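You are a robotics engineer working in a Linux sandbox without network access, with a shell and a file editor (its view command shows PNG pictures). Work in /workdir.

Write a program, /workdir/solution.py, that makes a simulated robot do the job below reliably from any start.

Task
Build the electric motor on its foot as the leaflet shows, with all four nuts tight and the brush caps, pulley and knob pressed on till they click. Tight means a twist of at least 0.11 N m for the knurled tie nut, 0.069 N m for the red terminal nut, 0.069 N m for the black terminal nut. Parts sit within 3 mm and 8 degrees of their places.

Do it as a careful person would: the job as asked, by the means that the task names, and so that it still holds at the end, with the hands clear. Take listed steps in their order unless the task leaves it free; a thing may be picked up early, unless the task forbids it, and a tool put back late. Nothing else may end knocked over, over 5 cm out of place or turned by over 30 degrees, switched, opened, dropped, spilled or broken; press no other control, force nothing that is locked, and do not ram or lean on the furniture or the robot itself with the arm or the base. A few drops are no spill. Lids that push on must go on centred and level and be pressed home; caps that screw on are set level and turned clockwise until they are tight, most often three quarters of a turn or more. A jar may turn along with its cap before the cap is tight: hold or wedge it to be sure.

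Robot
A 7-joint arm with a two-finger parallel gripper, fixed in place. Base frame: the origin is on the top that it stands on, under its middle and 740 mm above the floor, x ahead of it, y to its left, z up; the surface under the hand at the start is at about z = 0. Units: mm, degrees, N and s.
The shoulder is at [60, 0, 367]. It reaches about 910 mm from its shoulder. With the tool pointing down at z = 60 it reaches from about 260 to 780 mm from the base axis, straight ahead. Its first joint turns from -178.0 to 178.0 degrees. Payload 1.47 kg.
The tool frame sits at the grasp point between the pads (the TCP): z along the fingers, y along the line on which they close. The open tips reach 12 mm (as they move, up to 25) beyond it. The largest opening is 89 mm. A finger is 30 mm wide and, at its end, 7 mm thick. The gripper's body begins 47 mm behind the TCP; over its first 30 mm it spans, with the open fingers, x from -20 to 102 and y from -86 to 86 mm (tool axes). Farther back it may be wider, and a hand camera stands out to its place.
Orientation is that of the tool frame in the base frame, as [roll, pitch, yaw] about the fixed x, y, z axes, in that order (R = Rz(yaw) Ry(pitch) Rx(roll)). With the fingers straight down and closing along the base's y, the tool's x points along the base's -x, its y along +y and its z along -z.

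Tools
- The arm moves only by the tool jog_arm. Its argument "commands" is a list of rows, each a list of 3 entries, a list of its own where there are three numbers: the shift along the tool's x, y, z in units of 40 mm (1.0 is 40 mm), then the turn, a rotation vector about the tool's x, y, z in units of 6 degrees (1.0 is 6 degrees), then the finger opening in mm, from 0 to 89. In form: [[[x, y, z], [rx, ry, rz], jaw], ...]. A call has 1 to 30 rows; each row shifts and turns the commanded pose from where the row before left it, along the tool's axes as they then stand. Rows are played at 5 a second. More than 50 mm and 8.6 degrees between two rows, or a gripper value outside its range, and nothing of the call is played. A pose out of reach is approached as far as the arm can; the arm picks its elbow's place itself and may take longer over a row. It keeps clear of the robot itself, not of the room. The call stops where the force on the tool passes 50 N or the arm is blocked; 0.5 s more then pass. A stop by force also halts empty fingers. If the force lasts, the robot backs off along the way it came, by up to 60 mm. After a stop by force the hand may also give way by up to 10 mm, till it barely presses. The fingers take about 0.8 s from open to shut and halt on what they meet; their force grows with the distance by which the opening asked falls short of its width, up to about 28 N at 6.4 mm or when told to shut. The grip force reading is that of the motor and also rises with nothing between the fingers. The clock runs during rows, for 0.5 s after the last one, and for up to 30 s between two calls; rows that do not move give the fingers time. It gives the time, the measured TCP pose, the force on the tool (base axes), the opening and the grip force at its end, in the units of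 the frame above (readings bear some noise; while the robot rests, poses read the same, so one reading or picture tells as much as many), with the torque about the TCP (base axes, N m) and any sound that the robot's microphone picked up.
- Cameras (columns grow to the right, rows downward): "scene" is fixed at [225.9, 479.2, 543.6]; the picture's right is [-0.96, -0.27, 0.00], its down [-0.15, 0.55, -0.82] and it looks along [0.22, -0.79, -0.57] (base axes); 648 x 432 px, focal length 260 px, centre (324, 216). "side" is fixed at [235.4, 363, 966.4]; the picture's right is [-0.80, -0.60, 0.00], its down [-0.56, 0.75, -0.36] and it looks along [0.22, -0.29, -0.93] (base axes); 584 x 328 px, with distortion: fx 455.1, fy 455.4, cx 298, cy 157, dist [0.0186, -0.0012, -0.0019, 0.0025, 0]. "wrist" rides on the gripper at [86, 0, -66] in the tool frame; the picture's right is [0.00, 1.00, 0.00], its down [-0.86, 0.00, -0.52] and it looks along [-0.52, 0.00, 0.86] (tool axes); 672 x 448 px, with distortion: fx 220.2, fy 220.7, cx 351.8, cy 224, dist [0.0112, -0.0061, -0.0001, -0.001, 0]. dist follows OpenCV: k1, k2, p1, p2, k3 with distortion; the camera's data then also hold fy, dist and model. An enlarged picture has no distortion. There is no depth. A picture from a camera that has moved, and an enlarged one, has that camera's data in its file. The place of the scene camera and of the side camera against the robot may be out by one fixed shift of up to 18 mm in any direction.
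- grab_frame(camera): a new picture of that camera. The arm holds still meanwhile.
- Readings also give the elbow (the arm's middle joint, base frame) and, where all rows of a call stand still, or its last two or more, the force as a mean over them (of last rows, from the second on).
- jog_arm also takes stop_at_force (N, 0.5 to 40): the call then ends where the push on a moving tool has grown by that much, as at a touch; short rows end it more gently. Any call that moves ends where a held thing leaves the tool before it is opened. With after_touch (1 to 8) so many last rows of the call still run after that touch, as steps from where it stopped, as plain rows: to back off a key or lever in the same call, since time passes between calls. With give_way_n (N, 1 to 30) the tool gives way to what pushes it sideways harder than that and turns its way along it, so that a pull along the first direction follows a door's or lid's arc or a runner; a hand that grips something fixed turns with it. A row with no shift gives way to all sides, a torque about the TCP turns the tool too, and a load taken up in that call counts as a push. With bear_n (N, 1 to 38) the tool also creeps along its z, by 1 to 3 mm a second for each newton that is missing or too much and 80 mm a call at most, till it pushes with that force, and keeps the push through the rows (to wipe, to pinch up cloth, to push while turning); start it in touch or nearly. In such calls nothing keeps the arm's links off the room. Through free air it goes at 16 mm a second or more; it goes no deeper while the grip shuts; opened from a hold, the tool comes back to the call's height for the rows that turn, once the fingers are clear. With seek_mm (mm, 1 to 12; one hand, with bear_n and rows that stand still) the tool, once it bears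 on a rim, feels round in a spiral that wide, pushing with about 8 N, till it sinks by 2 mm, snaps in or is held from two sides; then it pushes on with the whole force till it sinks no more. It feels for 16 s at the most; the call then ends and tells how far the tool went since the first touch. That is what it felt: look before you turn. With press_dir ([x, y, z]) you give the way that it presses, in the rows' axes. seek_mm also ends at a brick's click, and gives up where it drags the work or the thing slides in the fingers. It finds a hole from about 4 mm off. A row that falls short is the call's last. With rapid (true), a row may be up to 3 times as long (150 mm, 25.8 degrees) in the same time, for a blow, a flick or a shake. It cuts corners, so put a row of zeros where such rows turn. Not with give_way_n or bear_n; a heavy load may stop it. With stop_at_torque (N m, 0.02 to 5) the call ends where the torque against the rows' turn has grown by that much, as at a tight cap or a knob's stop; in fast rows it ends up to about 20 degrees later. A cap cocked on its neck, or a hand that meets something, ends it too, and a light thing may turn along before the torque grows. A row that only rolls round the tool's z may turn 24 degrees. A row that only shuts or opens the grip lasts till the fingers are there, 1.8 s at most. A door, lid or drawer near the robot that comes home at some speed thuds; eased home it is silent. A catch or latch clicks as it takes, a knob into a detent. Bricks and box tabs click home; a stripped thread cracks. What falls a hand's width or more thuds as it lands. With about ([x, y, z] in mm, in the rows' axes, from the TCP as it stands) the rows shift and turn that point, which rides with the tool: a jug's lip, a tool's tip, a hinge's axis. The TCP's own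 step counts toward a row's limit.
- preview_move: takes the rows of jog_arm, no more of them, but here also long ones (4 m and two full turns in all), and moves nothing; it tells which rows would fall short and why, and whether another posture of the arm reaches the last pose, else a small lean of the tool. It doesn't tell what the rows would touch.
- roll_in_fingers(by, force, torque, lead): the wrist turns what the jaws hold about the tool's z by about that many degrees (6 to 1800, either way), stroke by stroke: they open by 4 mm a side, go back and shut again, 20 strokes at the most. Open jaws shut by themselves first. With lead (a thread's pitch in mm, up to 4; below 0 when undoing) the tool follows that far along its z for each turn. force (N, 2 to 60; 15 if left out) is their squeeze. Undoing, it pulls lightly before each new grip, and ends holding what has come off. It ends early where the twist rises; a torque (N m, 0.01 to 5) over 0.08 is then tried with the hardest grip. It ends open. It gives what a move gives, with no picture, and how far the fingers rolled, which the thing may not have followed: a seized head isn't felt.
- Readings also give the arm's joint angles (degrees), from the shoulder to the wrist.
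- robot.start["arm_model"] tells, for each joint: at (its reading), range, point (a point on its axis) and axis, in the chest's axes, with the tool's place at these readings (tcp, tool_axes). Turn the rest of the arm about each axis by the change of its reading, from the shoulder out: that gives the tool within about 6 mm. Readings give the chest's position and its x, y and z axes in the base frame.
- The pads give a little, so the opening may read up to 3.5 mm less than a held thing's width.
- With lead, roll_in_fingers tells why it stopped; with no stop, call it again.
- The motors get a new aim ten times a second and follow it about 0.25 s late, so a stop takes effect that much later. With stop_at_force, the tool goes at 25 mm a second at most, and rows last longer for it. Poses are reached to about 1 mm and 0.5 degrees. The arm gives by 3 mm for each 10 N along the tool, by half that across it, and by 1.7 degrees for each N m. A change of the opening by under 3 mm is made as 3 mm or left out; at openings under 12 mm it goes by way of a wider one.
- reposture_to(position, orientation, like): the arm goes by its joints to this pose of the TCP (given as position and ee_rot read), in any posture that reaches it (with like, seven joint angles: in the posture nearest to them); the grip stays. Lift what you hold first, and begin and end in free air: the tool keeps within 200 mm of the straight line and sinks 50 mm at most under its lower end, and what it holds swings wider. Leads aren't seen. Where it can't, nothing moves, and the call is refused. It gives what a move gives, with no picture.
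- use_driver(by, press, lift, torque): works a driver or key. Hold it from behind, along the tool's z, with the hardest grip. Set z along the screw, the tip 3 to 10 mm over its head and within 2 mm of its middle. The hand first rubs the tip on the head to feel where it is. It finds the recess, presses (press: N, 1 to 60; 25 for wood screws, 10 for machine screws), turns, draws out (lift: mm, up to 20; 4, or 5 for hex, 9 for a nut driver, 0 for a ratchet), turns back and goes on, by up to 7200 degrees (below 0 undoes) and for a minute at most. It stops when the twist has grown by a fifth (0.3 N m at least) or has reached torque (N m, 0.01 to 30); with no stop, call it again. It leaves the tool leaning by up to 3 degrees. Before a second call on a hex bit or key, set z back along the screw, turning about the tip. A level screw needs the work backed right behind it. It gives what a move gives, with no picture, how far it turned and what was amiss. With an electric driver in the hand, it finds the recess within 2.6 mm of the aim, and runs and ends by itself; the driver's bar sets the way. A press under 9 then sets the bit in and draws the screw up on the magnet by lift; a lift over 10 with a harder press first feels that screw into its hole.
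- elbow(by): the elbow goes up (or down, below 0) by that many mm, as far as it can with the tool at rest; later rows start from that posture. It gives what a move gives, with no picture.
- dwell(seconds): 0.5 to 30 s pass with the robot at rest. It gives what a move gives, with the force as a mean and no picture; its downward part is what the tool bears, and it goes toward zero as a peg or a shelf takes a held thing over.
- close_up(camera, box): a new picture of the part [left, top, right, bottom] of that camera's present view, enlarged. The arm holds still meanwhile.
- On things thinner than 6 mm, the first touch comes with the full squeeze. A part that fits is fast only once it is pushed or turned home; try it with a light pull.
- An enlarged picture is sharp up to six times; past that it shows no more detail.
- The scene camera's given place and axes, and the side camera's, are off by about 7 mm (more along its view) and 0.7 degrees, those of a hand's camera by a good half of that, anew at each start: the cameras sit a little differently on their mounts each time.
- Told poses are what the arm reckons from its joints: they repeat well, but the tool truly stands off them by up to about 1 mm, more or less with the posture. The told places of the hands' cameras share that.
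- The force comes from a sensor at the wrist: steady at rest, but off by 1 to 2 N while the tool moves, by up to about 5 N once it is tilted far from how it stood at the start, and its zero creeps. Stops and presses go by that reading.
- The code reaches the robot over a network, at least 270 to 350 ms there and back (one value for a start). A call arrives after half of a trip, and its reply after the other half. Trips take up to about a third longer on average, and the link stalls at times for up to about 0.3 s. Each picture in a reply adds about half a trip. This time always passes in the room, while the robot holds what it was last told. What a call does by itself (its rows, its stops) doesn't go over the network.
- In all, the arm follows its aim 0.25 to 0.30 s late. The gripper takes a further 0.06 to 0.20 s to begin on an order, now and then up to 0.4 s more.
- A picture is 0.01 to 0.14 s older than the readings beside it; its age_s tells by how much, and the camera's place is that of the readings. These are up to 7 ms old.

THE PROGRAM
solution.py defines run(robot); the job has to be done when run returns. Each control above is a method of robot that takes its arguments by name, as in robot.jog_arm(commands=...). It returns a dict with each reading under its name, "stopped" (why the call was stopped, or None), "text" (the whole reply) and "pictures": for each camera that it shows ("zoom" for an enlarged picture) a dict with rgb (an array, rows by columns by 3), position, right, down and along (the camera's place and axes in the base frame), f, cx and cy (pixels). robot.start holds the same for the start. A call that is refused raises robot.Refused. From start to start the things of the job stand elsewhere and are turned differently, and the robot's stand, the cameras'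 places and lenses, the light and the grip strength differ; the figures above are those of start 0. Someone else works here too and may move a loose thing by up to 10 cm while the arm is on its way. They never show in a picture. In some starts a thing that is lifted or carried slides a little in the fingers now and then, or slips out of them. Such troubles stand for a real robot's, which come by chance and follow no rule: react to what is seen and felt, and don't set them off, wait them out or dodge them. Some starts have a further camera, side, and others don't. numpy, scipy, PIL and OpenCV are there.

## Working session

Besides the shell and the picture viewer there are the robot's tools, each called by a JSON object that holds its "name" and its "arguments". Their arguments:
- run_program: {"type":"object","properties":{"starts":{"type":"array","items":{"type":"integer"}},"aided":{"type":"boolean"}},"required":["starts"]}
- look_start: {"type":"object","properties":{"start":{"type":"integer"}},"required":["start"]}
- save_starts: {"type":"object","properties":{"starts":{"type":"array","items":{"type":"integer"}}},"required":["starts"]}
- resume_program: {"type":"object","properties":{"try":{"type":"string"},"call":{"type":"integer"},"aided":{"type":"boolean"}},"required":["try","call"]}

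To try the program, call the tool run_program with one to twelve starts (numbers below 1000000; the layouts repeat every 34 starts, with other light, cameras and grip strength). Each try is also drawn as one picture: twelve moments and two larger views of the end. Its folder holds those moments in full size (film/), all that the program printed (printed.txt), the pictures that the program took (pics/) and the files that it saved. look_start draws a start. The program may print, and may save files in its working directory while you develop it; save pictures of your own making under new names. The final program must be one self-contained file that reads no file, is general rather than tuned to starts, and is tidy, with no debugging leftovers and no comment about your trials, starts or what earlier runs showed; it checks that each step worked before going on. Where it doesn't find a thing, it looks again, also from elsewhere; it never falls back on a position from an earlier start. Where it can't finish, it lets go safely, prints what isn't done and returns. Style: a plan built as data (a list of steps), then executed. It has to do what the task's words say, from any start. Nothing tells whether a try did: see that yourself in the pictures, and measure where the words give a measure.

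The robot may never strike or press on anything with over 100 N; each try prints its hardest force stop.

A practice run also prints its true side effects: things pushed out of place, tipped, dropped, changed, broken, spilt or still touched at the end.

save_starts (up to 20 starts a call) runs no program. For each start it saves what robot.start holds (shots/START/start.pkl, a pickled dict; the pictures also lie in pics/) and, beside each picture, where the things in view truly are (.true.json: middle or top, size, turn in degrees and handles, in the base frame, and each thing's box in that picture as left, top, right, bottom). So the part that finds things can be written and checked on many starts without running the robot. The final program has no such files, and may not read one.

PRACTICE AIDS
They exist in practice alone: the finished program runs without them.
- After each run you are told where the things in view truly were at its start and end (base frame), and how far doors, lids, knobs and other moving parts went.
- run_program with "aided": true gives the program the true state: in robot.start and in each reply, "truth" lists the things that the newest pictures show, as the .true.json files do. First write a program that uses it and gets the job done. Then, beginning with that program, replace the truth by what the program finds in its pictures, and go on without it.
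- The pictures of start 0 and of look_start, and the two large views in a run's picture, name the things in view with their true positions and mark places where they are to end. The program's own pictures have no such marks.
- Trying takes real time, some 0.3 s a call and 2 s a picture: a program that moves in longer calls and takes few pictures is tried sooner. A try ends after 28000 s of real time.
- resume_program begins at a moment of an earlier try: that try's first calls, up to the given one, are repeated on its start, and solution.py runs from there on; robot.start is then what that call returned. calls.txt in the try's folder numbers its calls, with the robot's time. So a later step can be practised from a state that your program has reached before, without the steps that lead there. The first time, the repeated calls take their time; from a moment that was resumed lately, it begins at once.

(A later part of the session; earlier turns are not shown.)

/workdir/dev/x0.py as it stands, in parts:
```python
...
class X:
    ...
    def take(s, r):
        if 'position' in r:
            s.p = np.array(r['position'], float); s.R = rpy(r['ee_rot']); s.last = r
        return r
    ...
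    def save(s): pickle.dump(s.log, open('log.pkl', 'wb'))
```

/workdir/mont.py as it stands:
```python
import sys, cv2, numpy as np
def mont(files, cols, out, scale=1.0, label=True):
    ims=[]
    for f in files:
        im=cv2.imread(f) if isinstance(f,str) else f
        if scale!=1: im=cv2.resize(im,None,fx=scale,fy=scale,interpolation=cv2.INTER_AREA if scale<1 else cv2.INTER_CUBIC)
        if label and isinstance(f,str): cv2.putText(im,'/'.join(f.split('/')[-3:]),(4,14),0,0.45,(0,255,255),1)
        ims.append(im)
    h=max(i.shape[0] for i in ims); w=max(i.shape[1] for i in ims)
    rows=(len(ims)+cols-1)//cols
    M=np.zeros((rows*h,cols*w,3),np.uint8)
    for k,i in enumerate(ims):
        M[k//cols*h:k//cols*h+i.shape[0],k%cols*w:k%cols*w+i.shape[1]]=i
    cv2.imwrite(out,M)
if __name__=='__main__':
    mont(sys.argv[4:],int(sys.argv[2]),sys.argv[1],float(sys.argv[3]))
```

View /workdir/v/a.png

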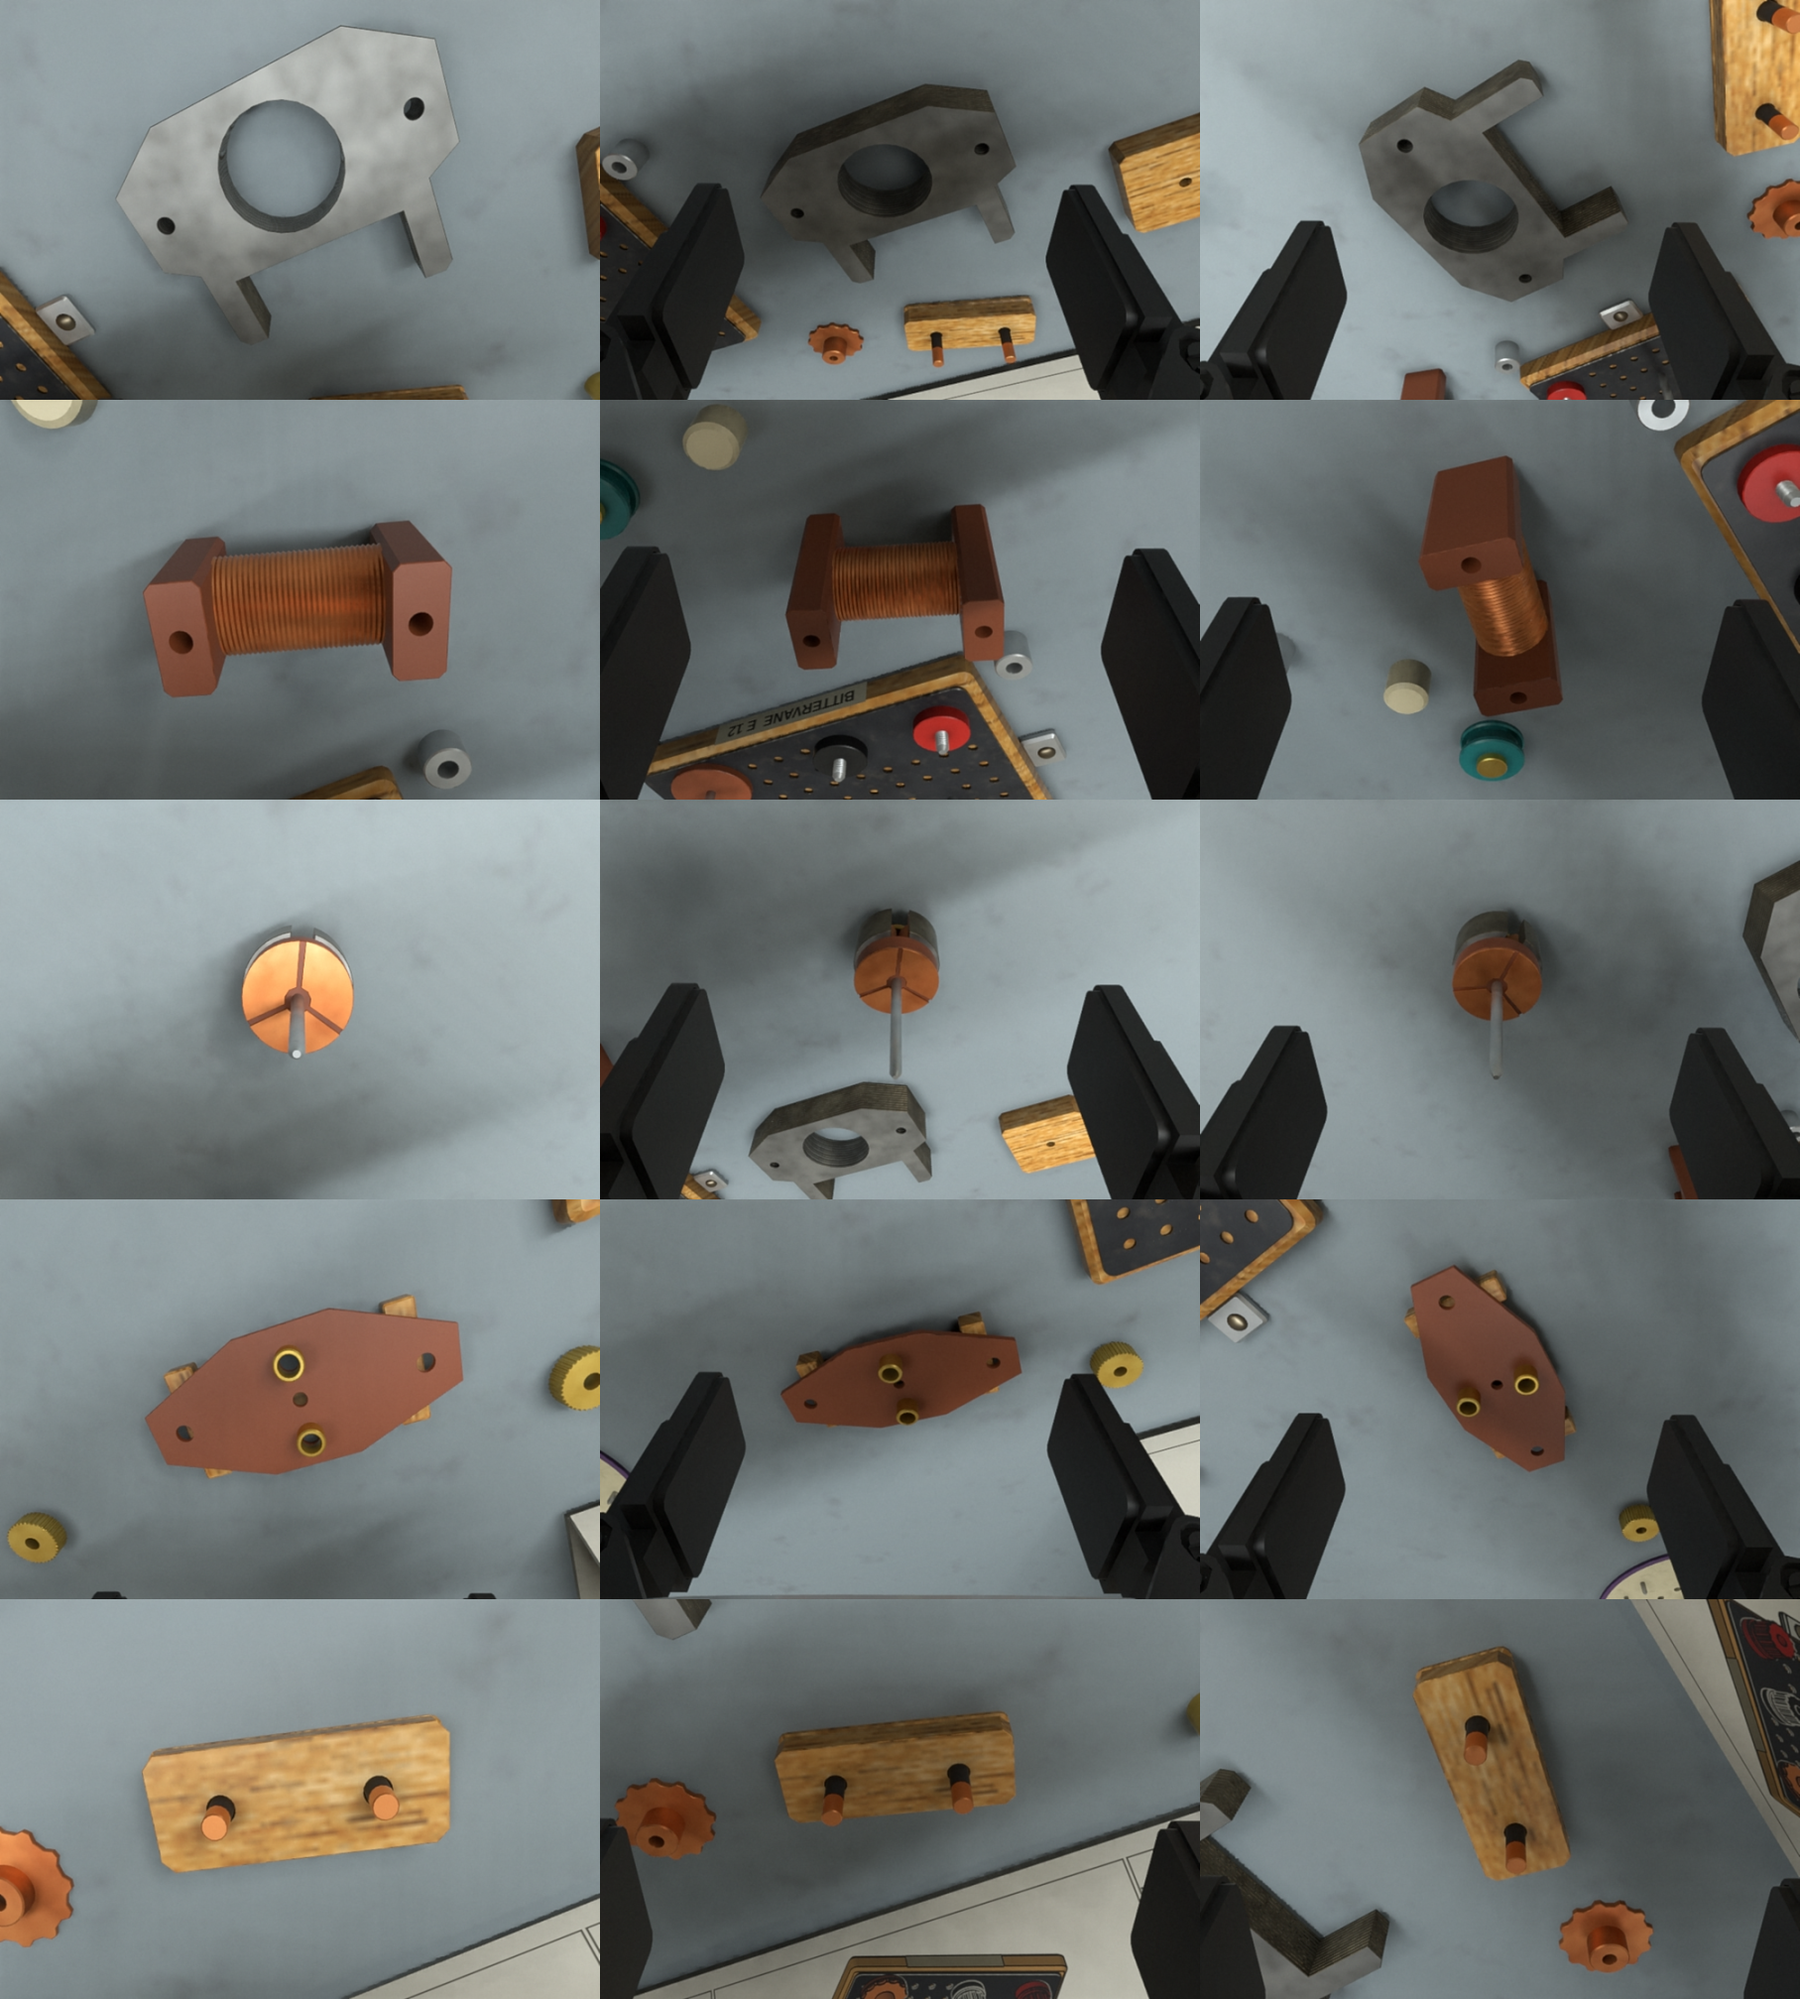

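View /workdir/v/b.png

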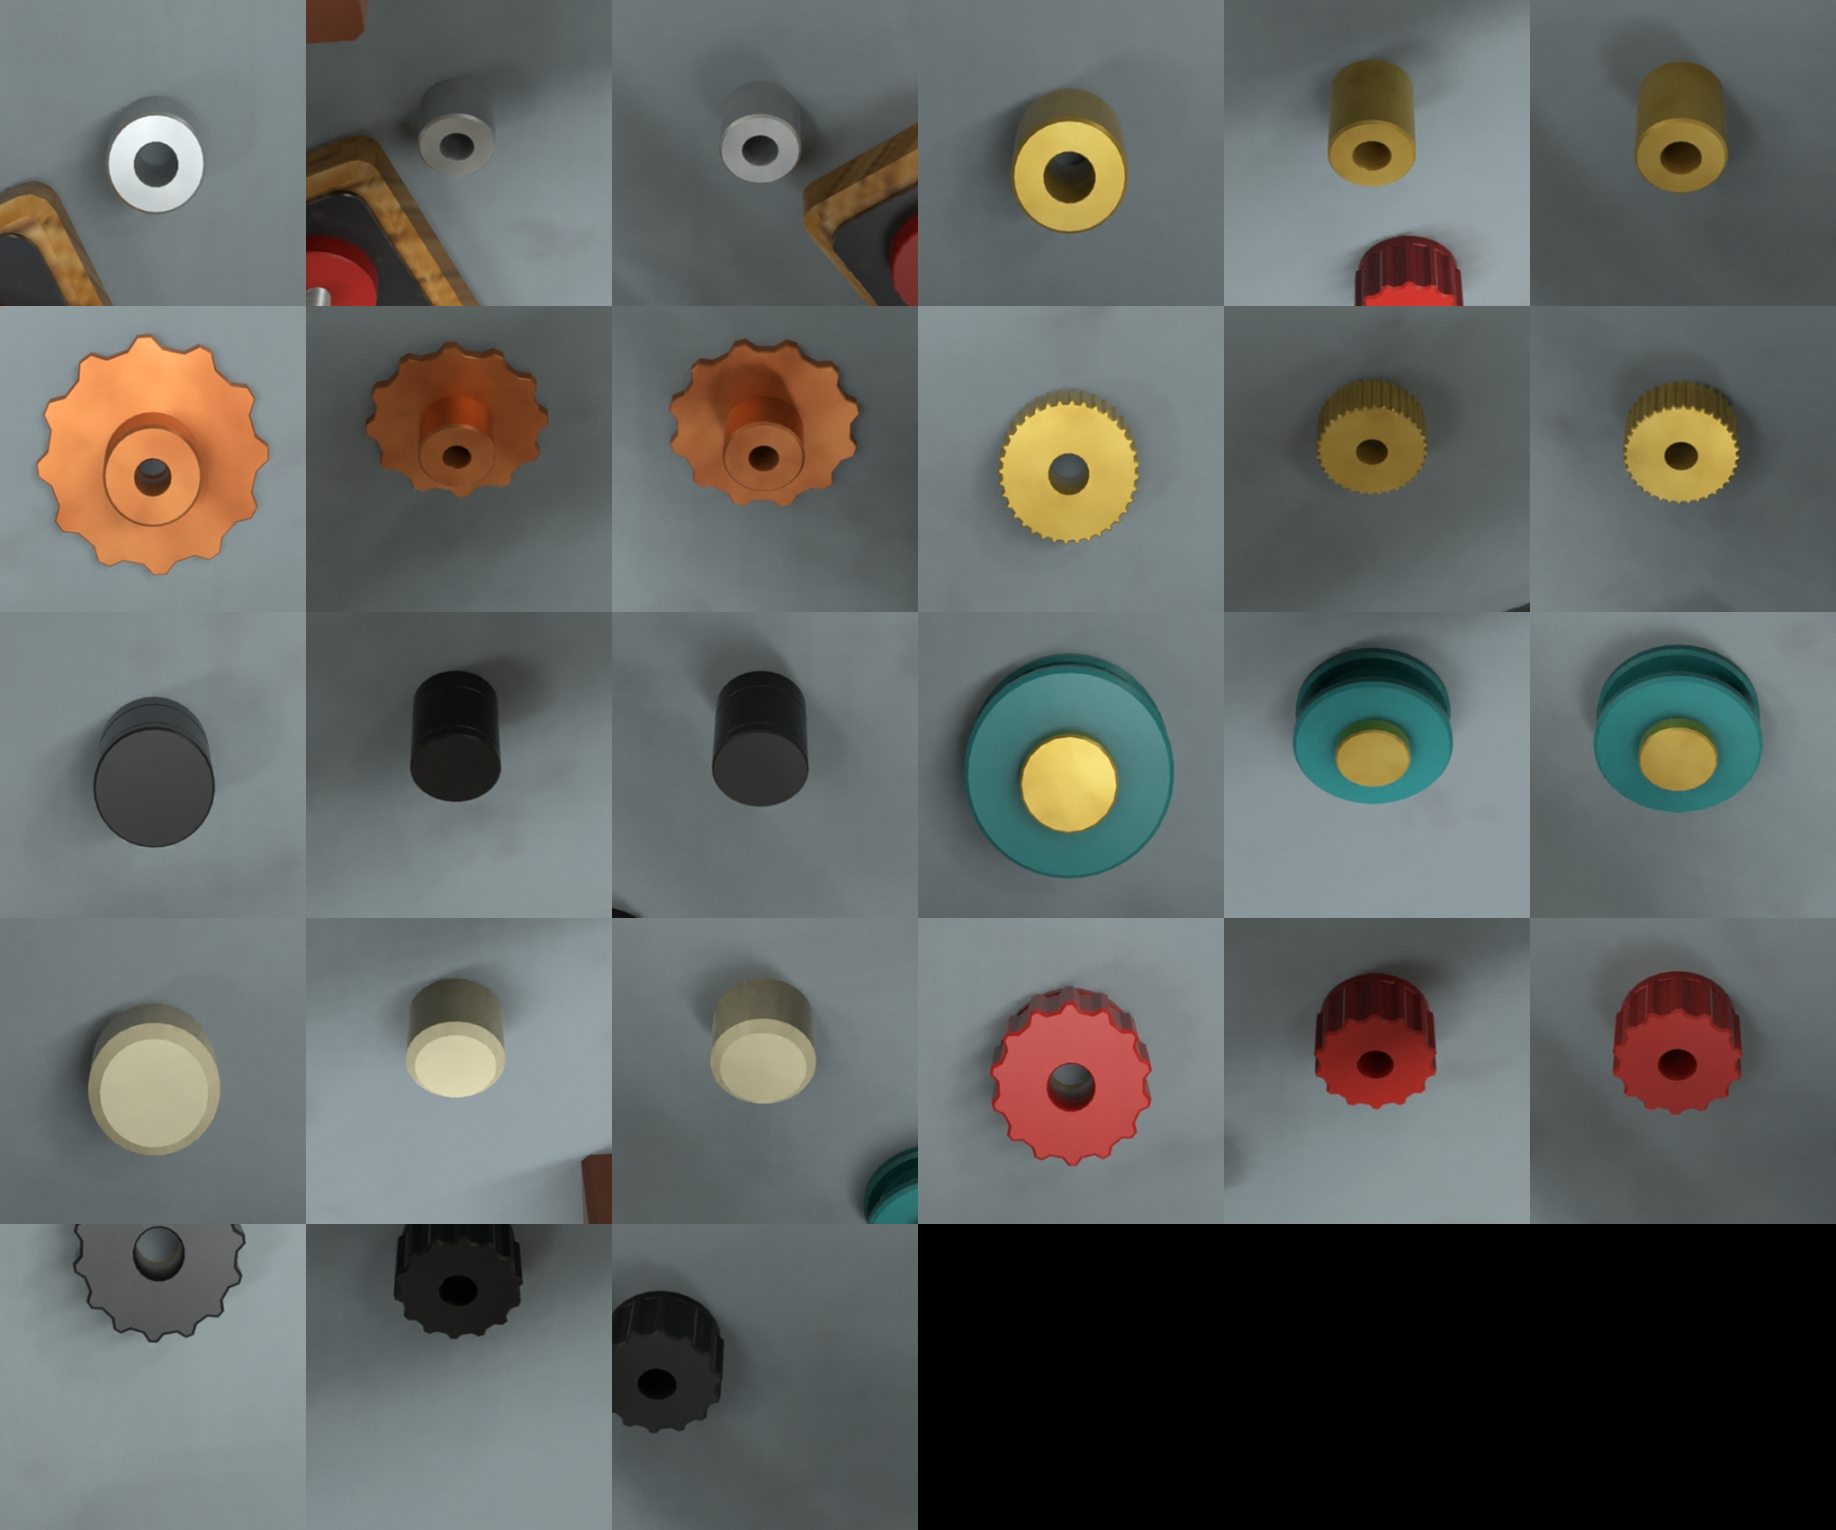

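```bash
cd /workdir; cat > dev/cam0.py <<'E'
import numpy as np, cv2, pickle
from scipy.spatial.transform import Rotation as Rot
def Rz(a): return Rot.from_euler('z', a, degrees=True).as_matrix()
class Cam:
    def __init__(s,pic,d=np.zeros(6)):
        s.pic=pic; s.rgb=pic['rgb']
        A=np.stack([pic['right'],pic['down'],pic['along']],1); u,_,vt=np.linalg.svd(A); s.A0=u@vt; s.p0=np.array(pic['position'],float)
        s.f=pic['f']; s.fy=pic.get('fy',s.f); s.cx=pic['cx']-.5; s.cy=pic['cy']-.5; s.dist=pic.get('dist'); s.set(d)
    def set(s,d):
        s.p=s.p0+s.A0@d[:3]; s.A=s.A0@Rot.from_rotvec(np.radians(d[3:6])).as_matrix()
    def proj(s,P):
        c=(np.asarray(P,float)-s.p)@s.A; x=c[...,0]/c[...,2]; y=c[...,1]/c[...,2]
        if s.dist is not None:
            k1,k2,p1,p2,k3=s.dist; r=x*x+y*y; g=1+r*(k1+r*(k2+r*k3)); x,y=x*g+2*p1*x*y+p2*(r+2*x*x),y*g+p1*(r+2*y*y)+2*p2*x*y
        return np.stack([s.f*x+s.cx,s.fy*y+s.cy],-1)
    def ray(s,uv):
        uv=np.asarray(uv,float); return np.stack([(uv[...,0]-s.cx)/s.f,(uv[...,1]-s.cy)/s.fy,np.ones(uv.shape[:-1])],-1)@s.A.T
    def hit(s,uv,z):
        r=s.ray(uv); return s.p+r*((z-s.p[2])/r[...,2])[...,None]
    def ortho(s,c,yaw,z,half,res):
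        gx=np.arange(-half[0],half[0]+1e-6,res); gy=np.arange(half[1],-half[1]-1e-6,-res); X,Y=np.meshgrid(gx,gy)
        P=np.stack([X,Y,0*X],-1)@Rz(yaw).T+np.array([c[0],c[1],z]); uv=s.proj(P).astype(np.float32)
        return cv2.remap(s.rgb,uv[...,0],uv[...,1],cv2.INTER_CUBIC)
def grid(im,half,res,step=10):
    im=im.copy()
    for x in np.arange(-(half[0]//step)*step,half[0],step):
        u=int(round((x+half[0])/res)); im[::3,u]=(255,255,0) if x else (255,0,0); cv2.putText(im,'%d'%x,(u+1,10),0,.35,(0,255,255),1)
    for y in np.arange(-(half[1]//step)*step,half[1],step):
        v=min(int(round((half[1]-y)/res)),im.shape[0]-1); im[v,::3]=(255,255,0) if y else (255,0,0); cv2.putText(im,'%d'%y,(1,v-1),0,.35,(0,255,255),1)
    return im
E
python3 - <<'E'
import sys; sys.path.insert(0,'dev')
from cam0 import *
from mont import mont
L=pickle.load(open('runs/007_start0/log.pkl','rb'))
F=[Cam(l['pic']) for l in L if l['tag']=='foot']
ims=[grid(c.ortho([497,72],-143,10,(90,75),.25),(90,75),.25)[:,:,::-1].copy() for c in F[:4]]
mont(ims,2,'v/a.png')
E
```

```text
(no output)
```

View /workdir/v/a.png

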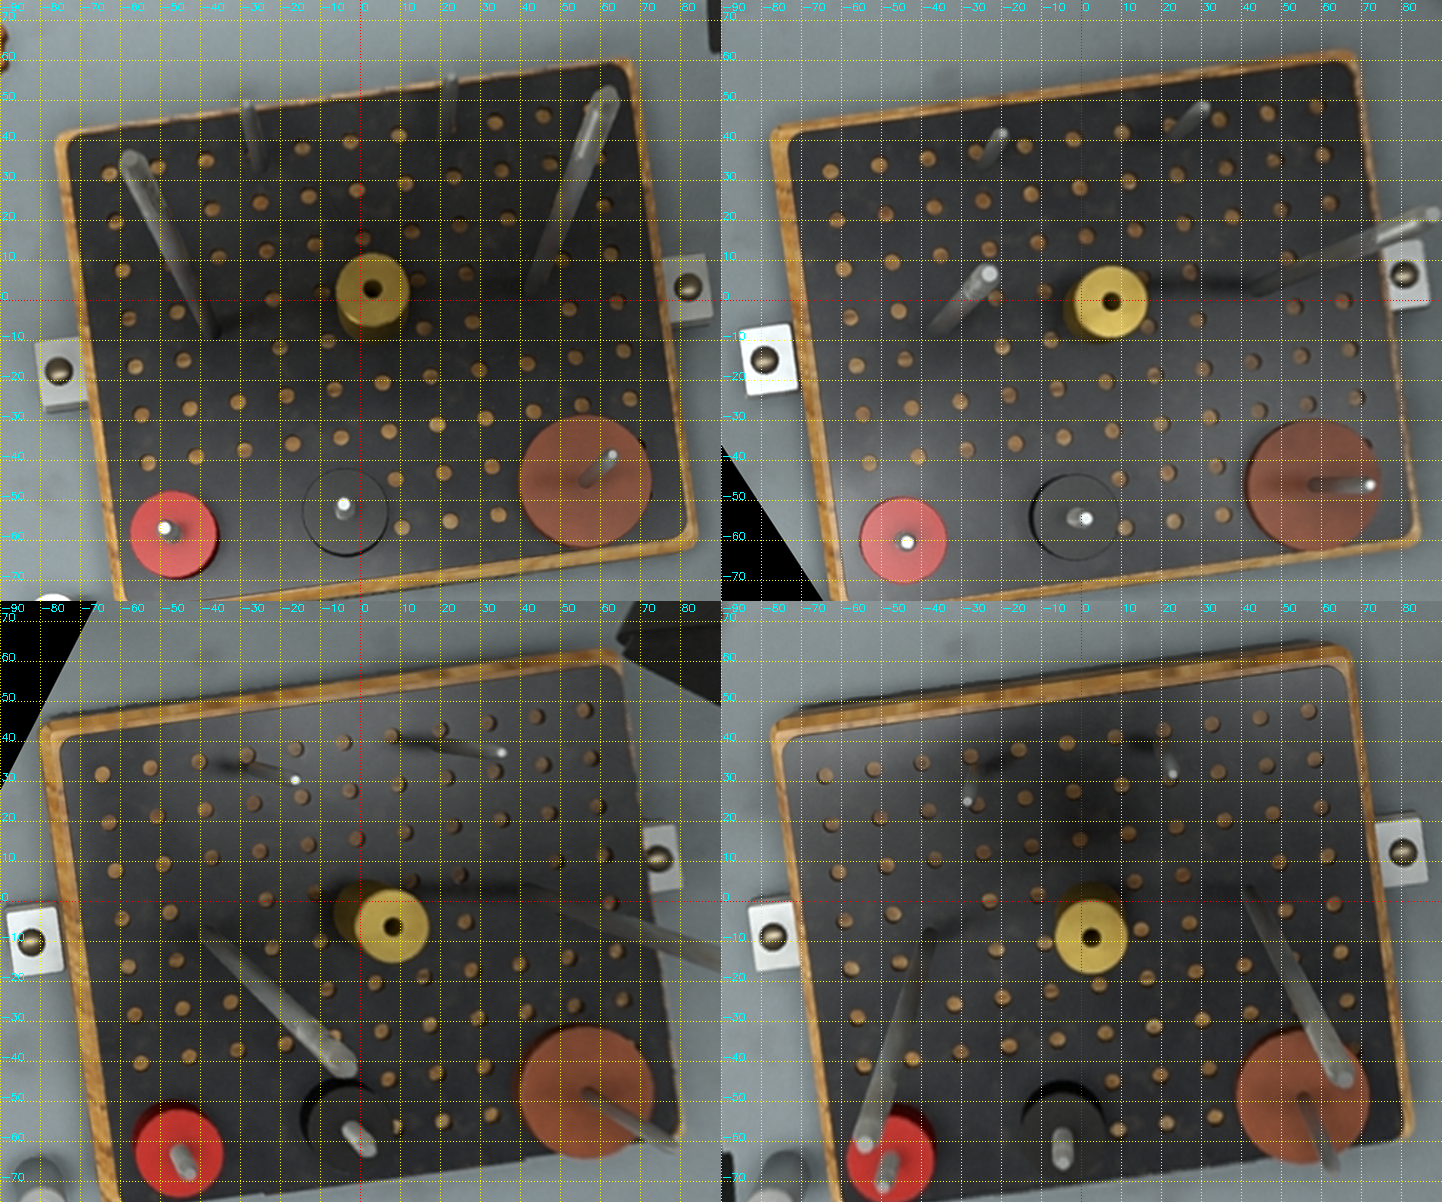

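```bash
cd /workdir; cat > dev/ba0.py <<'E'
import sys; sys.path.insert(0,'dev')
from cam0 import *
from mont import mont
from scipy.optimize import least_squares
from scipy import ndimage as ni
L=pickle.load(open('runs/007_start0/log.pkl','rb'))
F=[Cam(l['pic']) for l in L if l['tag']=='foot']
c0=np.array([497,72,0])+Rz(-143)@np.array([2,-3,0])
IJ=np.array([(i,j) for i in range(-5,6) for j in range(-4,5)])
def holes(x):
    cx,cy,z,yaw,pitch,oy,rx,ry=x[6:14]
    return np.c_[IJ*pitch+[0,oy],np.zeros(len(IJ))]@(Rot.from_rotvec(np.radians([rx,ry,0])).as_matrix()@Rz(yaw)).T+[cx,cy,z]
x=np.r_[np.zeros(6),c0[0],c0[1],10,-135.5,12,-6,0,0]
def detect(c,x,rad=3.5):
    H=holes(x); out=[]
    g=np.arange(-5,5.01,.2); X,Y=np.meshgrid(g,g); rr=np.hypot(X,Y)
    for k,h in enumerate(H):
        uv=c.proj(h+np.stack([X,Y,0*X],-1)).astype(np.float32)
        if uv.min()<0 or uv[...,0].max()>671 or uv[...,1].max()>447: continue
        p=cv2.remap(c.rgb,uv[...,0],uv[...,1],cv2.INTER_LINEAR).astype(float); w=p[...,0]-p[...,2]
        bg=np.median(w[rr>4]); pk=np.percentile(w[rr<rad],92)
        if pk-bg<15 or np.percentile(w[rr>4.2],97)-bg>.3*(pk-bg): continue
        m=np.clip((w-bg)/(pk-bg)*2-.5,0,1)*(rr<4.5); a=m.sum()*.04
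        if 7<a<15: out.append((k,c.proj(h+[(m*X).sum()/m.sum(),(m*Y).sum()/m.sum(),0]),a))
    return out
for it in range(5):
    for c in F: c.set(x[:6])
    D=[detect(c,x) for c in F]
    def res(x):
        H=holes(x); r=[]
        for c,d in zip(F,D):
            if not d: continue
            c.set(x[:6]); k=[a[0] for a in d]; r.append(((c.proj(H[k])-np.array([a[1] for a in d]))*np.linalg.norm(H[k]-c.p,axis=1)[:,None]/c.f).ravel())
        return np.concatenate(r+[[x[11]+6]])
    s=least_squares(res,x,loss='soft_l1',f_scale=.3); x=s.x
    print([len(d) for d in D],np.round(x,3),s.fun.std(), np.mean([a[2] for d in D for a in d]))
H=holes(x)
for c,d in zip(F,D):
    k=[a[0] for a in d]; uv=np.array([a[1] for a in d]); e=c.hit(uv,x[8])-H[k]; print(np.round(e.mean(0),2),np.round(e.std(0),2))
cnt=np.zeros(len(IJ),int)
for d in D:
    for a in d: cnt[a[0]]+=1
print(cnt.reshape(11,9).T[::-1])
np.save('dev/x_007.npy',x)
E
python3 dev/ba0.py
```

```text
[67, 50, 67, 68, 69, 43, 0, 0, 0] [ 5.60000e-01  1.95900e+00 -1.16240e+01  1.00000e-03 -1.20000e-02
 -1.52000e-01  4.92996e+02  7.27100e+01  1.30310e+01 -1.35257e+02
  1.27150e+01 -6.00000e+00  6.90000e-02  2.10000e-02] 0.14815393656474976 11.648824621291954
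[65, 71, 68, 68, 68, 69, 68, 66, 69] [ 2.99000e-01  2.00600e+00 -1.15100e+01  5.00000e-03  7.30000e-02
 -2.48000e-01  4.92993e+02  7.26420e+01  1.31410e+01 -1.35114e+02
  1.27020e+01 -6.00000e+00  6.40000e-02  2.50000e-02] 0.15542465544963646 12.425876783225908
[65, 71, 68, 68, 69, 69, 68, 66, 68] [ 2.97000e-01  2.00600e+00 -1.15110e+01  5.00000e-03  7.30000e-02
 -2.47000e-01  4.92993e+02  7.26430e+01  1.31410e+01 -1.35115e+02
  1.27020e+01 -6.00000e+00  6.40000e-02  2.50000e-02] 0.15544553943950423 12.409375113099582
[65, 71, 68, 68, 69, 69, 68, 66, 68] [ 2.96000e-01  2.00600e+00 -1.15100e+01  5.00000e-03  7.30000e-02
 -2.47000e-01  4.92993e+02  7.26430e+01  1.31410e+01 -1.35115e+02
  1.27020e+01 -6.00000e+00  6.30000e-02  2.50000e-02] 0.15543650280988208 12.409590063561222
[65, 71, 68, 68, 69, 69, 68, 66, 68] [ 2.96000e-01  2.00600e+00 -1.15100e+01  5.00000e-03  7.30000e-02
 -2.47000e-01  4.92993e+02  7.26430e+01  1.31410e+01 -1.35115e+02
  1.27020e+01 -6.00000e+00  6.30000e-02  2.50000e-02] 0.15544499321812555 12.409345421302573
[-0.03  0.04  0.  ] [0.19 0.09 0.04]
[0.11 0.03 0.  ] [0.11 0.06 0.04]
[ 0.15 -0.09  0.  ] [0.09 0.16 0.04]
[-0.03  0.21  0.  ] [0.09 0.12 0.04]
[-0.06  0.01  0.  ] [0.11 0.08 0.04]
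[0.02 0.1  0.01] [0.18 0.13 0.04]
[-0.02 -0.13  0.  ] [0.17 0.1  0.04]
[-0.05  0.09  0.  ] [0.09 0.09 0.04]
[-0.08 -0.16  0.  ] [0.15 0.13 0.04]
[[9 9 9 5 9 9 9 3 8 9 9]
 [9 8 9 9 9 9 9 8 9 9 8]
 [9 8 9 9 9 7 9 9 9 8 9]
 [9 9 0 9 4 0 4 9 0 9 8]
 [7 9 0 7 0 0 1 8 0 8 8]
 [9 7 9 8 8 6 7 8 9 8 9]
 [9 9 9 9 9 8 9 9 7 0 9]
 [0 0 0 0 0 9 9 9 0 0 0]
 [0 0 0 0 0 8 9 5 0 0 0]]
```

```bash
cd /workdir; cat >> dev/ba0.py <<'E'
print('--- free f, per-view PnP')
f0=[(c.f,c.cx,c.cy) for c in F]
def res2(y,fs=True):
    r=[]; H=holes(np.r_[x[:10],12.7,x[11:]])
    for i,(c,d) in enumerate(zip(F,D)):
        c.f=c.fy=f0[i][0]*(1+y[0]*fs); c.cx=f0[i][1]+y[1]*2*fs; c.cy=f0[i][2]+y[2]*2*fs
        c.set(y[3+6*i:9+6*i]); k=[a[0] for a in d]; r.append(((c.proj(H[k])-np.array([a[1] for a in d]))*np.linalg.norm(H[k]-c.p,axis=1)[:,None]/c.f).ravel())
    return np.concatenate(r)
for fs in (0,1):
    s=least_squares(res2,np.r_[0,0,0,np.tile(x[:6],len(F))],args=(fs,),loss='soft_l1',f_scale=.2); print(np.round(s.x[:3],4),s.fun.std()); print(np.round(s.x[3:].reshape(-1,6),2))
E
python3 dev/ba0.py | tail -22
```

```text
 [0 0 0 0 0 8 9 5 0 0 0]]
--- free f, per-view PnP
[ 1.6968  6.692  -1.3281] 0.12039656619544435
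[[ -0.02   2.38 -11.6    0.09   0.16  -0.23]
 [ -0.17   2.47 -11.5    0.1    0.16  -0.23]
 [  0.05   2.35 -11.46   0.06   0.11  -0.27]
 [  0.09   1.96 -11.47   0.03   0.16  -0.23]
 [ -0.06   2.38 -11.49   0.1    0.15  -0.22]
 [ -0.03   2.23 -11.34   0.09   0.15  -0.2 ]
 [ -0.19   2.33 -11.59   0.07   0.18  -0.21]
 [  0.37   2.31 -11.43   0.09   0.09  -0.27]
 [  0.07   2.   -11.91   0.06   0.18  -0.23]]
[0.0018 0.0623 0.1672] 0.12034326355432114
[[-1.000e-02  2.380e+00 -1.198e+01  5.000e-02  1.700e-01 -2.300e-01]
 [-1.700e-01  2.460e+00 -1.195e+01  5.000e-02  1.700e-01 -2.300e-01]
 [ 6.000e-02  2.330e+00 -1.182e+01  2.000e-02  1.200e-01 -2.700e-01]
 [ 1.000e-01  1.950e+00 -1.185e+01 -1.000e-02  1.700e-01 -2.300e-01]
 [-5.000e-02  2.370e+00 -1.187e+01  5.000e-02  1.600e-01 -2.200e-01]
 [-2.000e-02  2.260e+00 -1.170e+01  5.000e-02  1.600e-01 -2.000e-01]
 [-1.600e-01  2.370e+00 -1.195e+01  3.000e-02  1.900e-01 -2.100e-01]
 [ 3.500e-01  2.360e+00 -1.177e+01  6.000e-02  1.100e-01 -2.600e-01]
 [ 1.100e-01  2.060e+00 -1.227e+01  3.000e-02  1.800e-01 -2.300e-01]]
```

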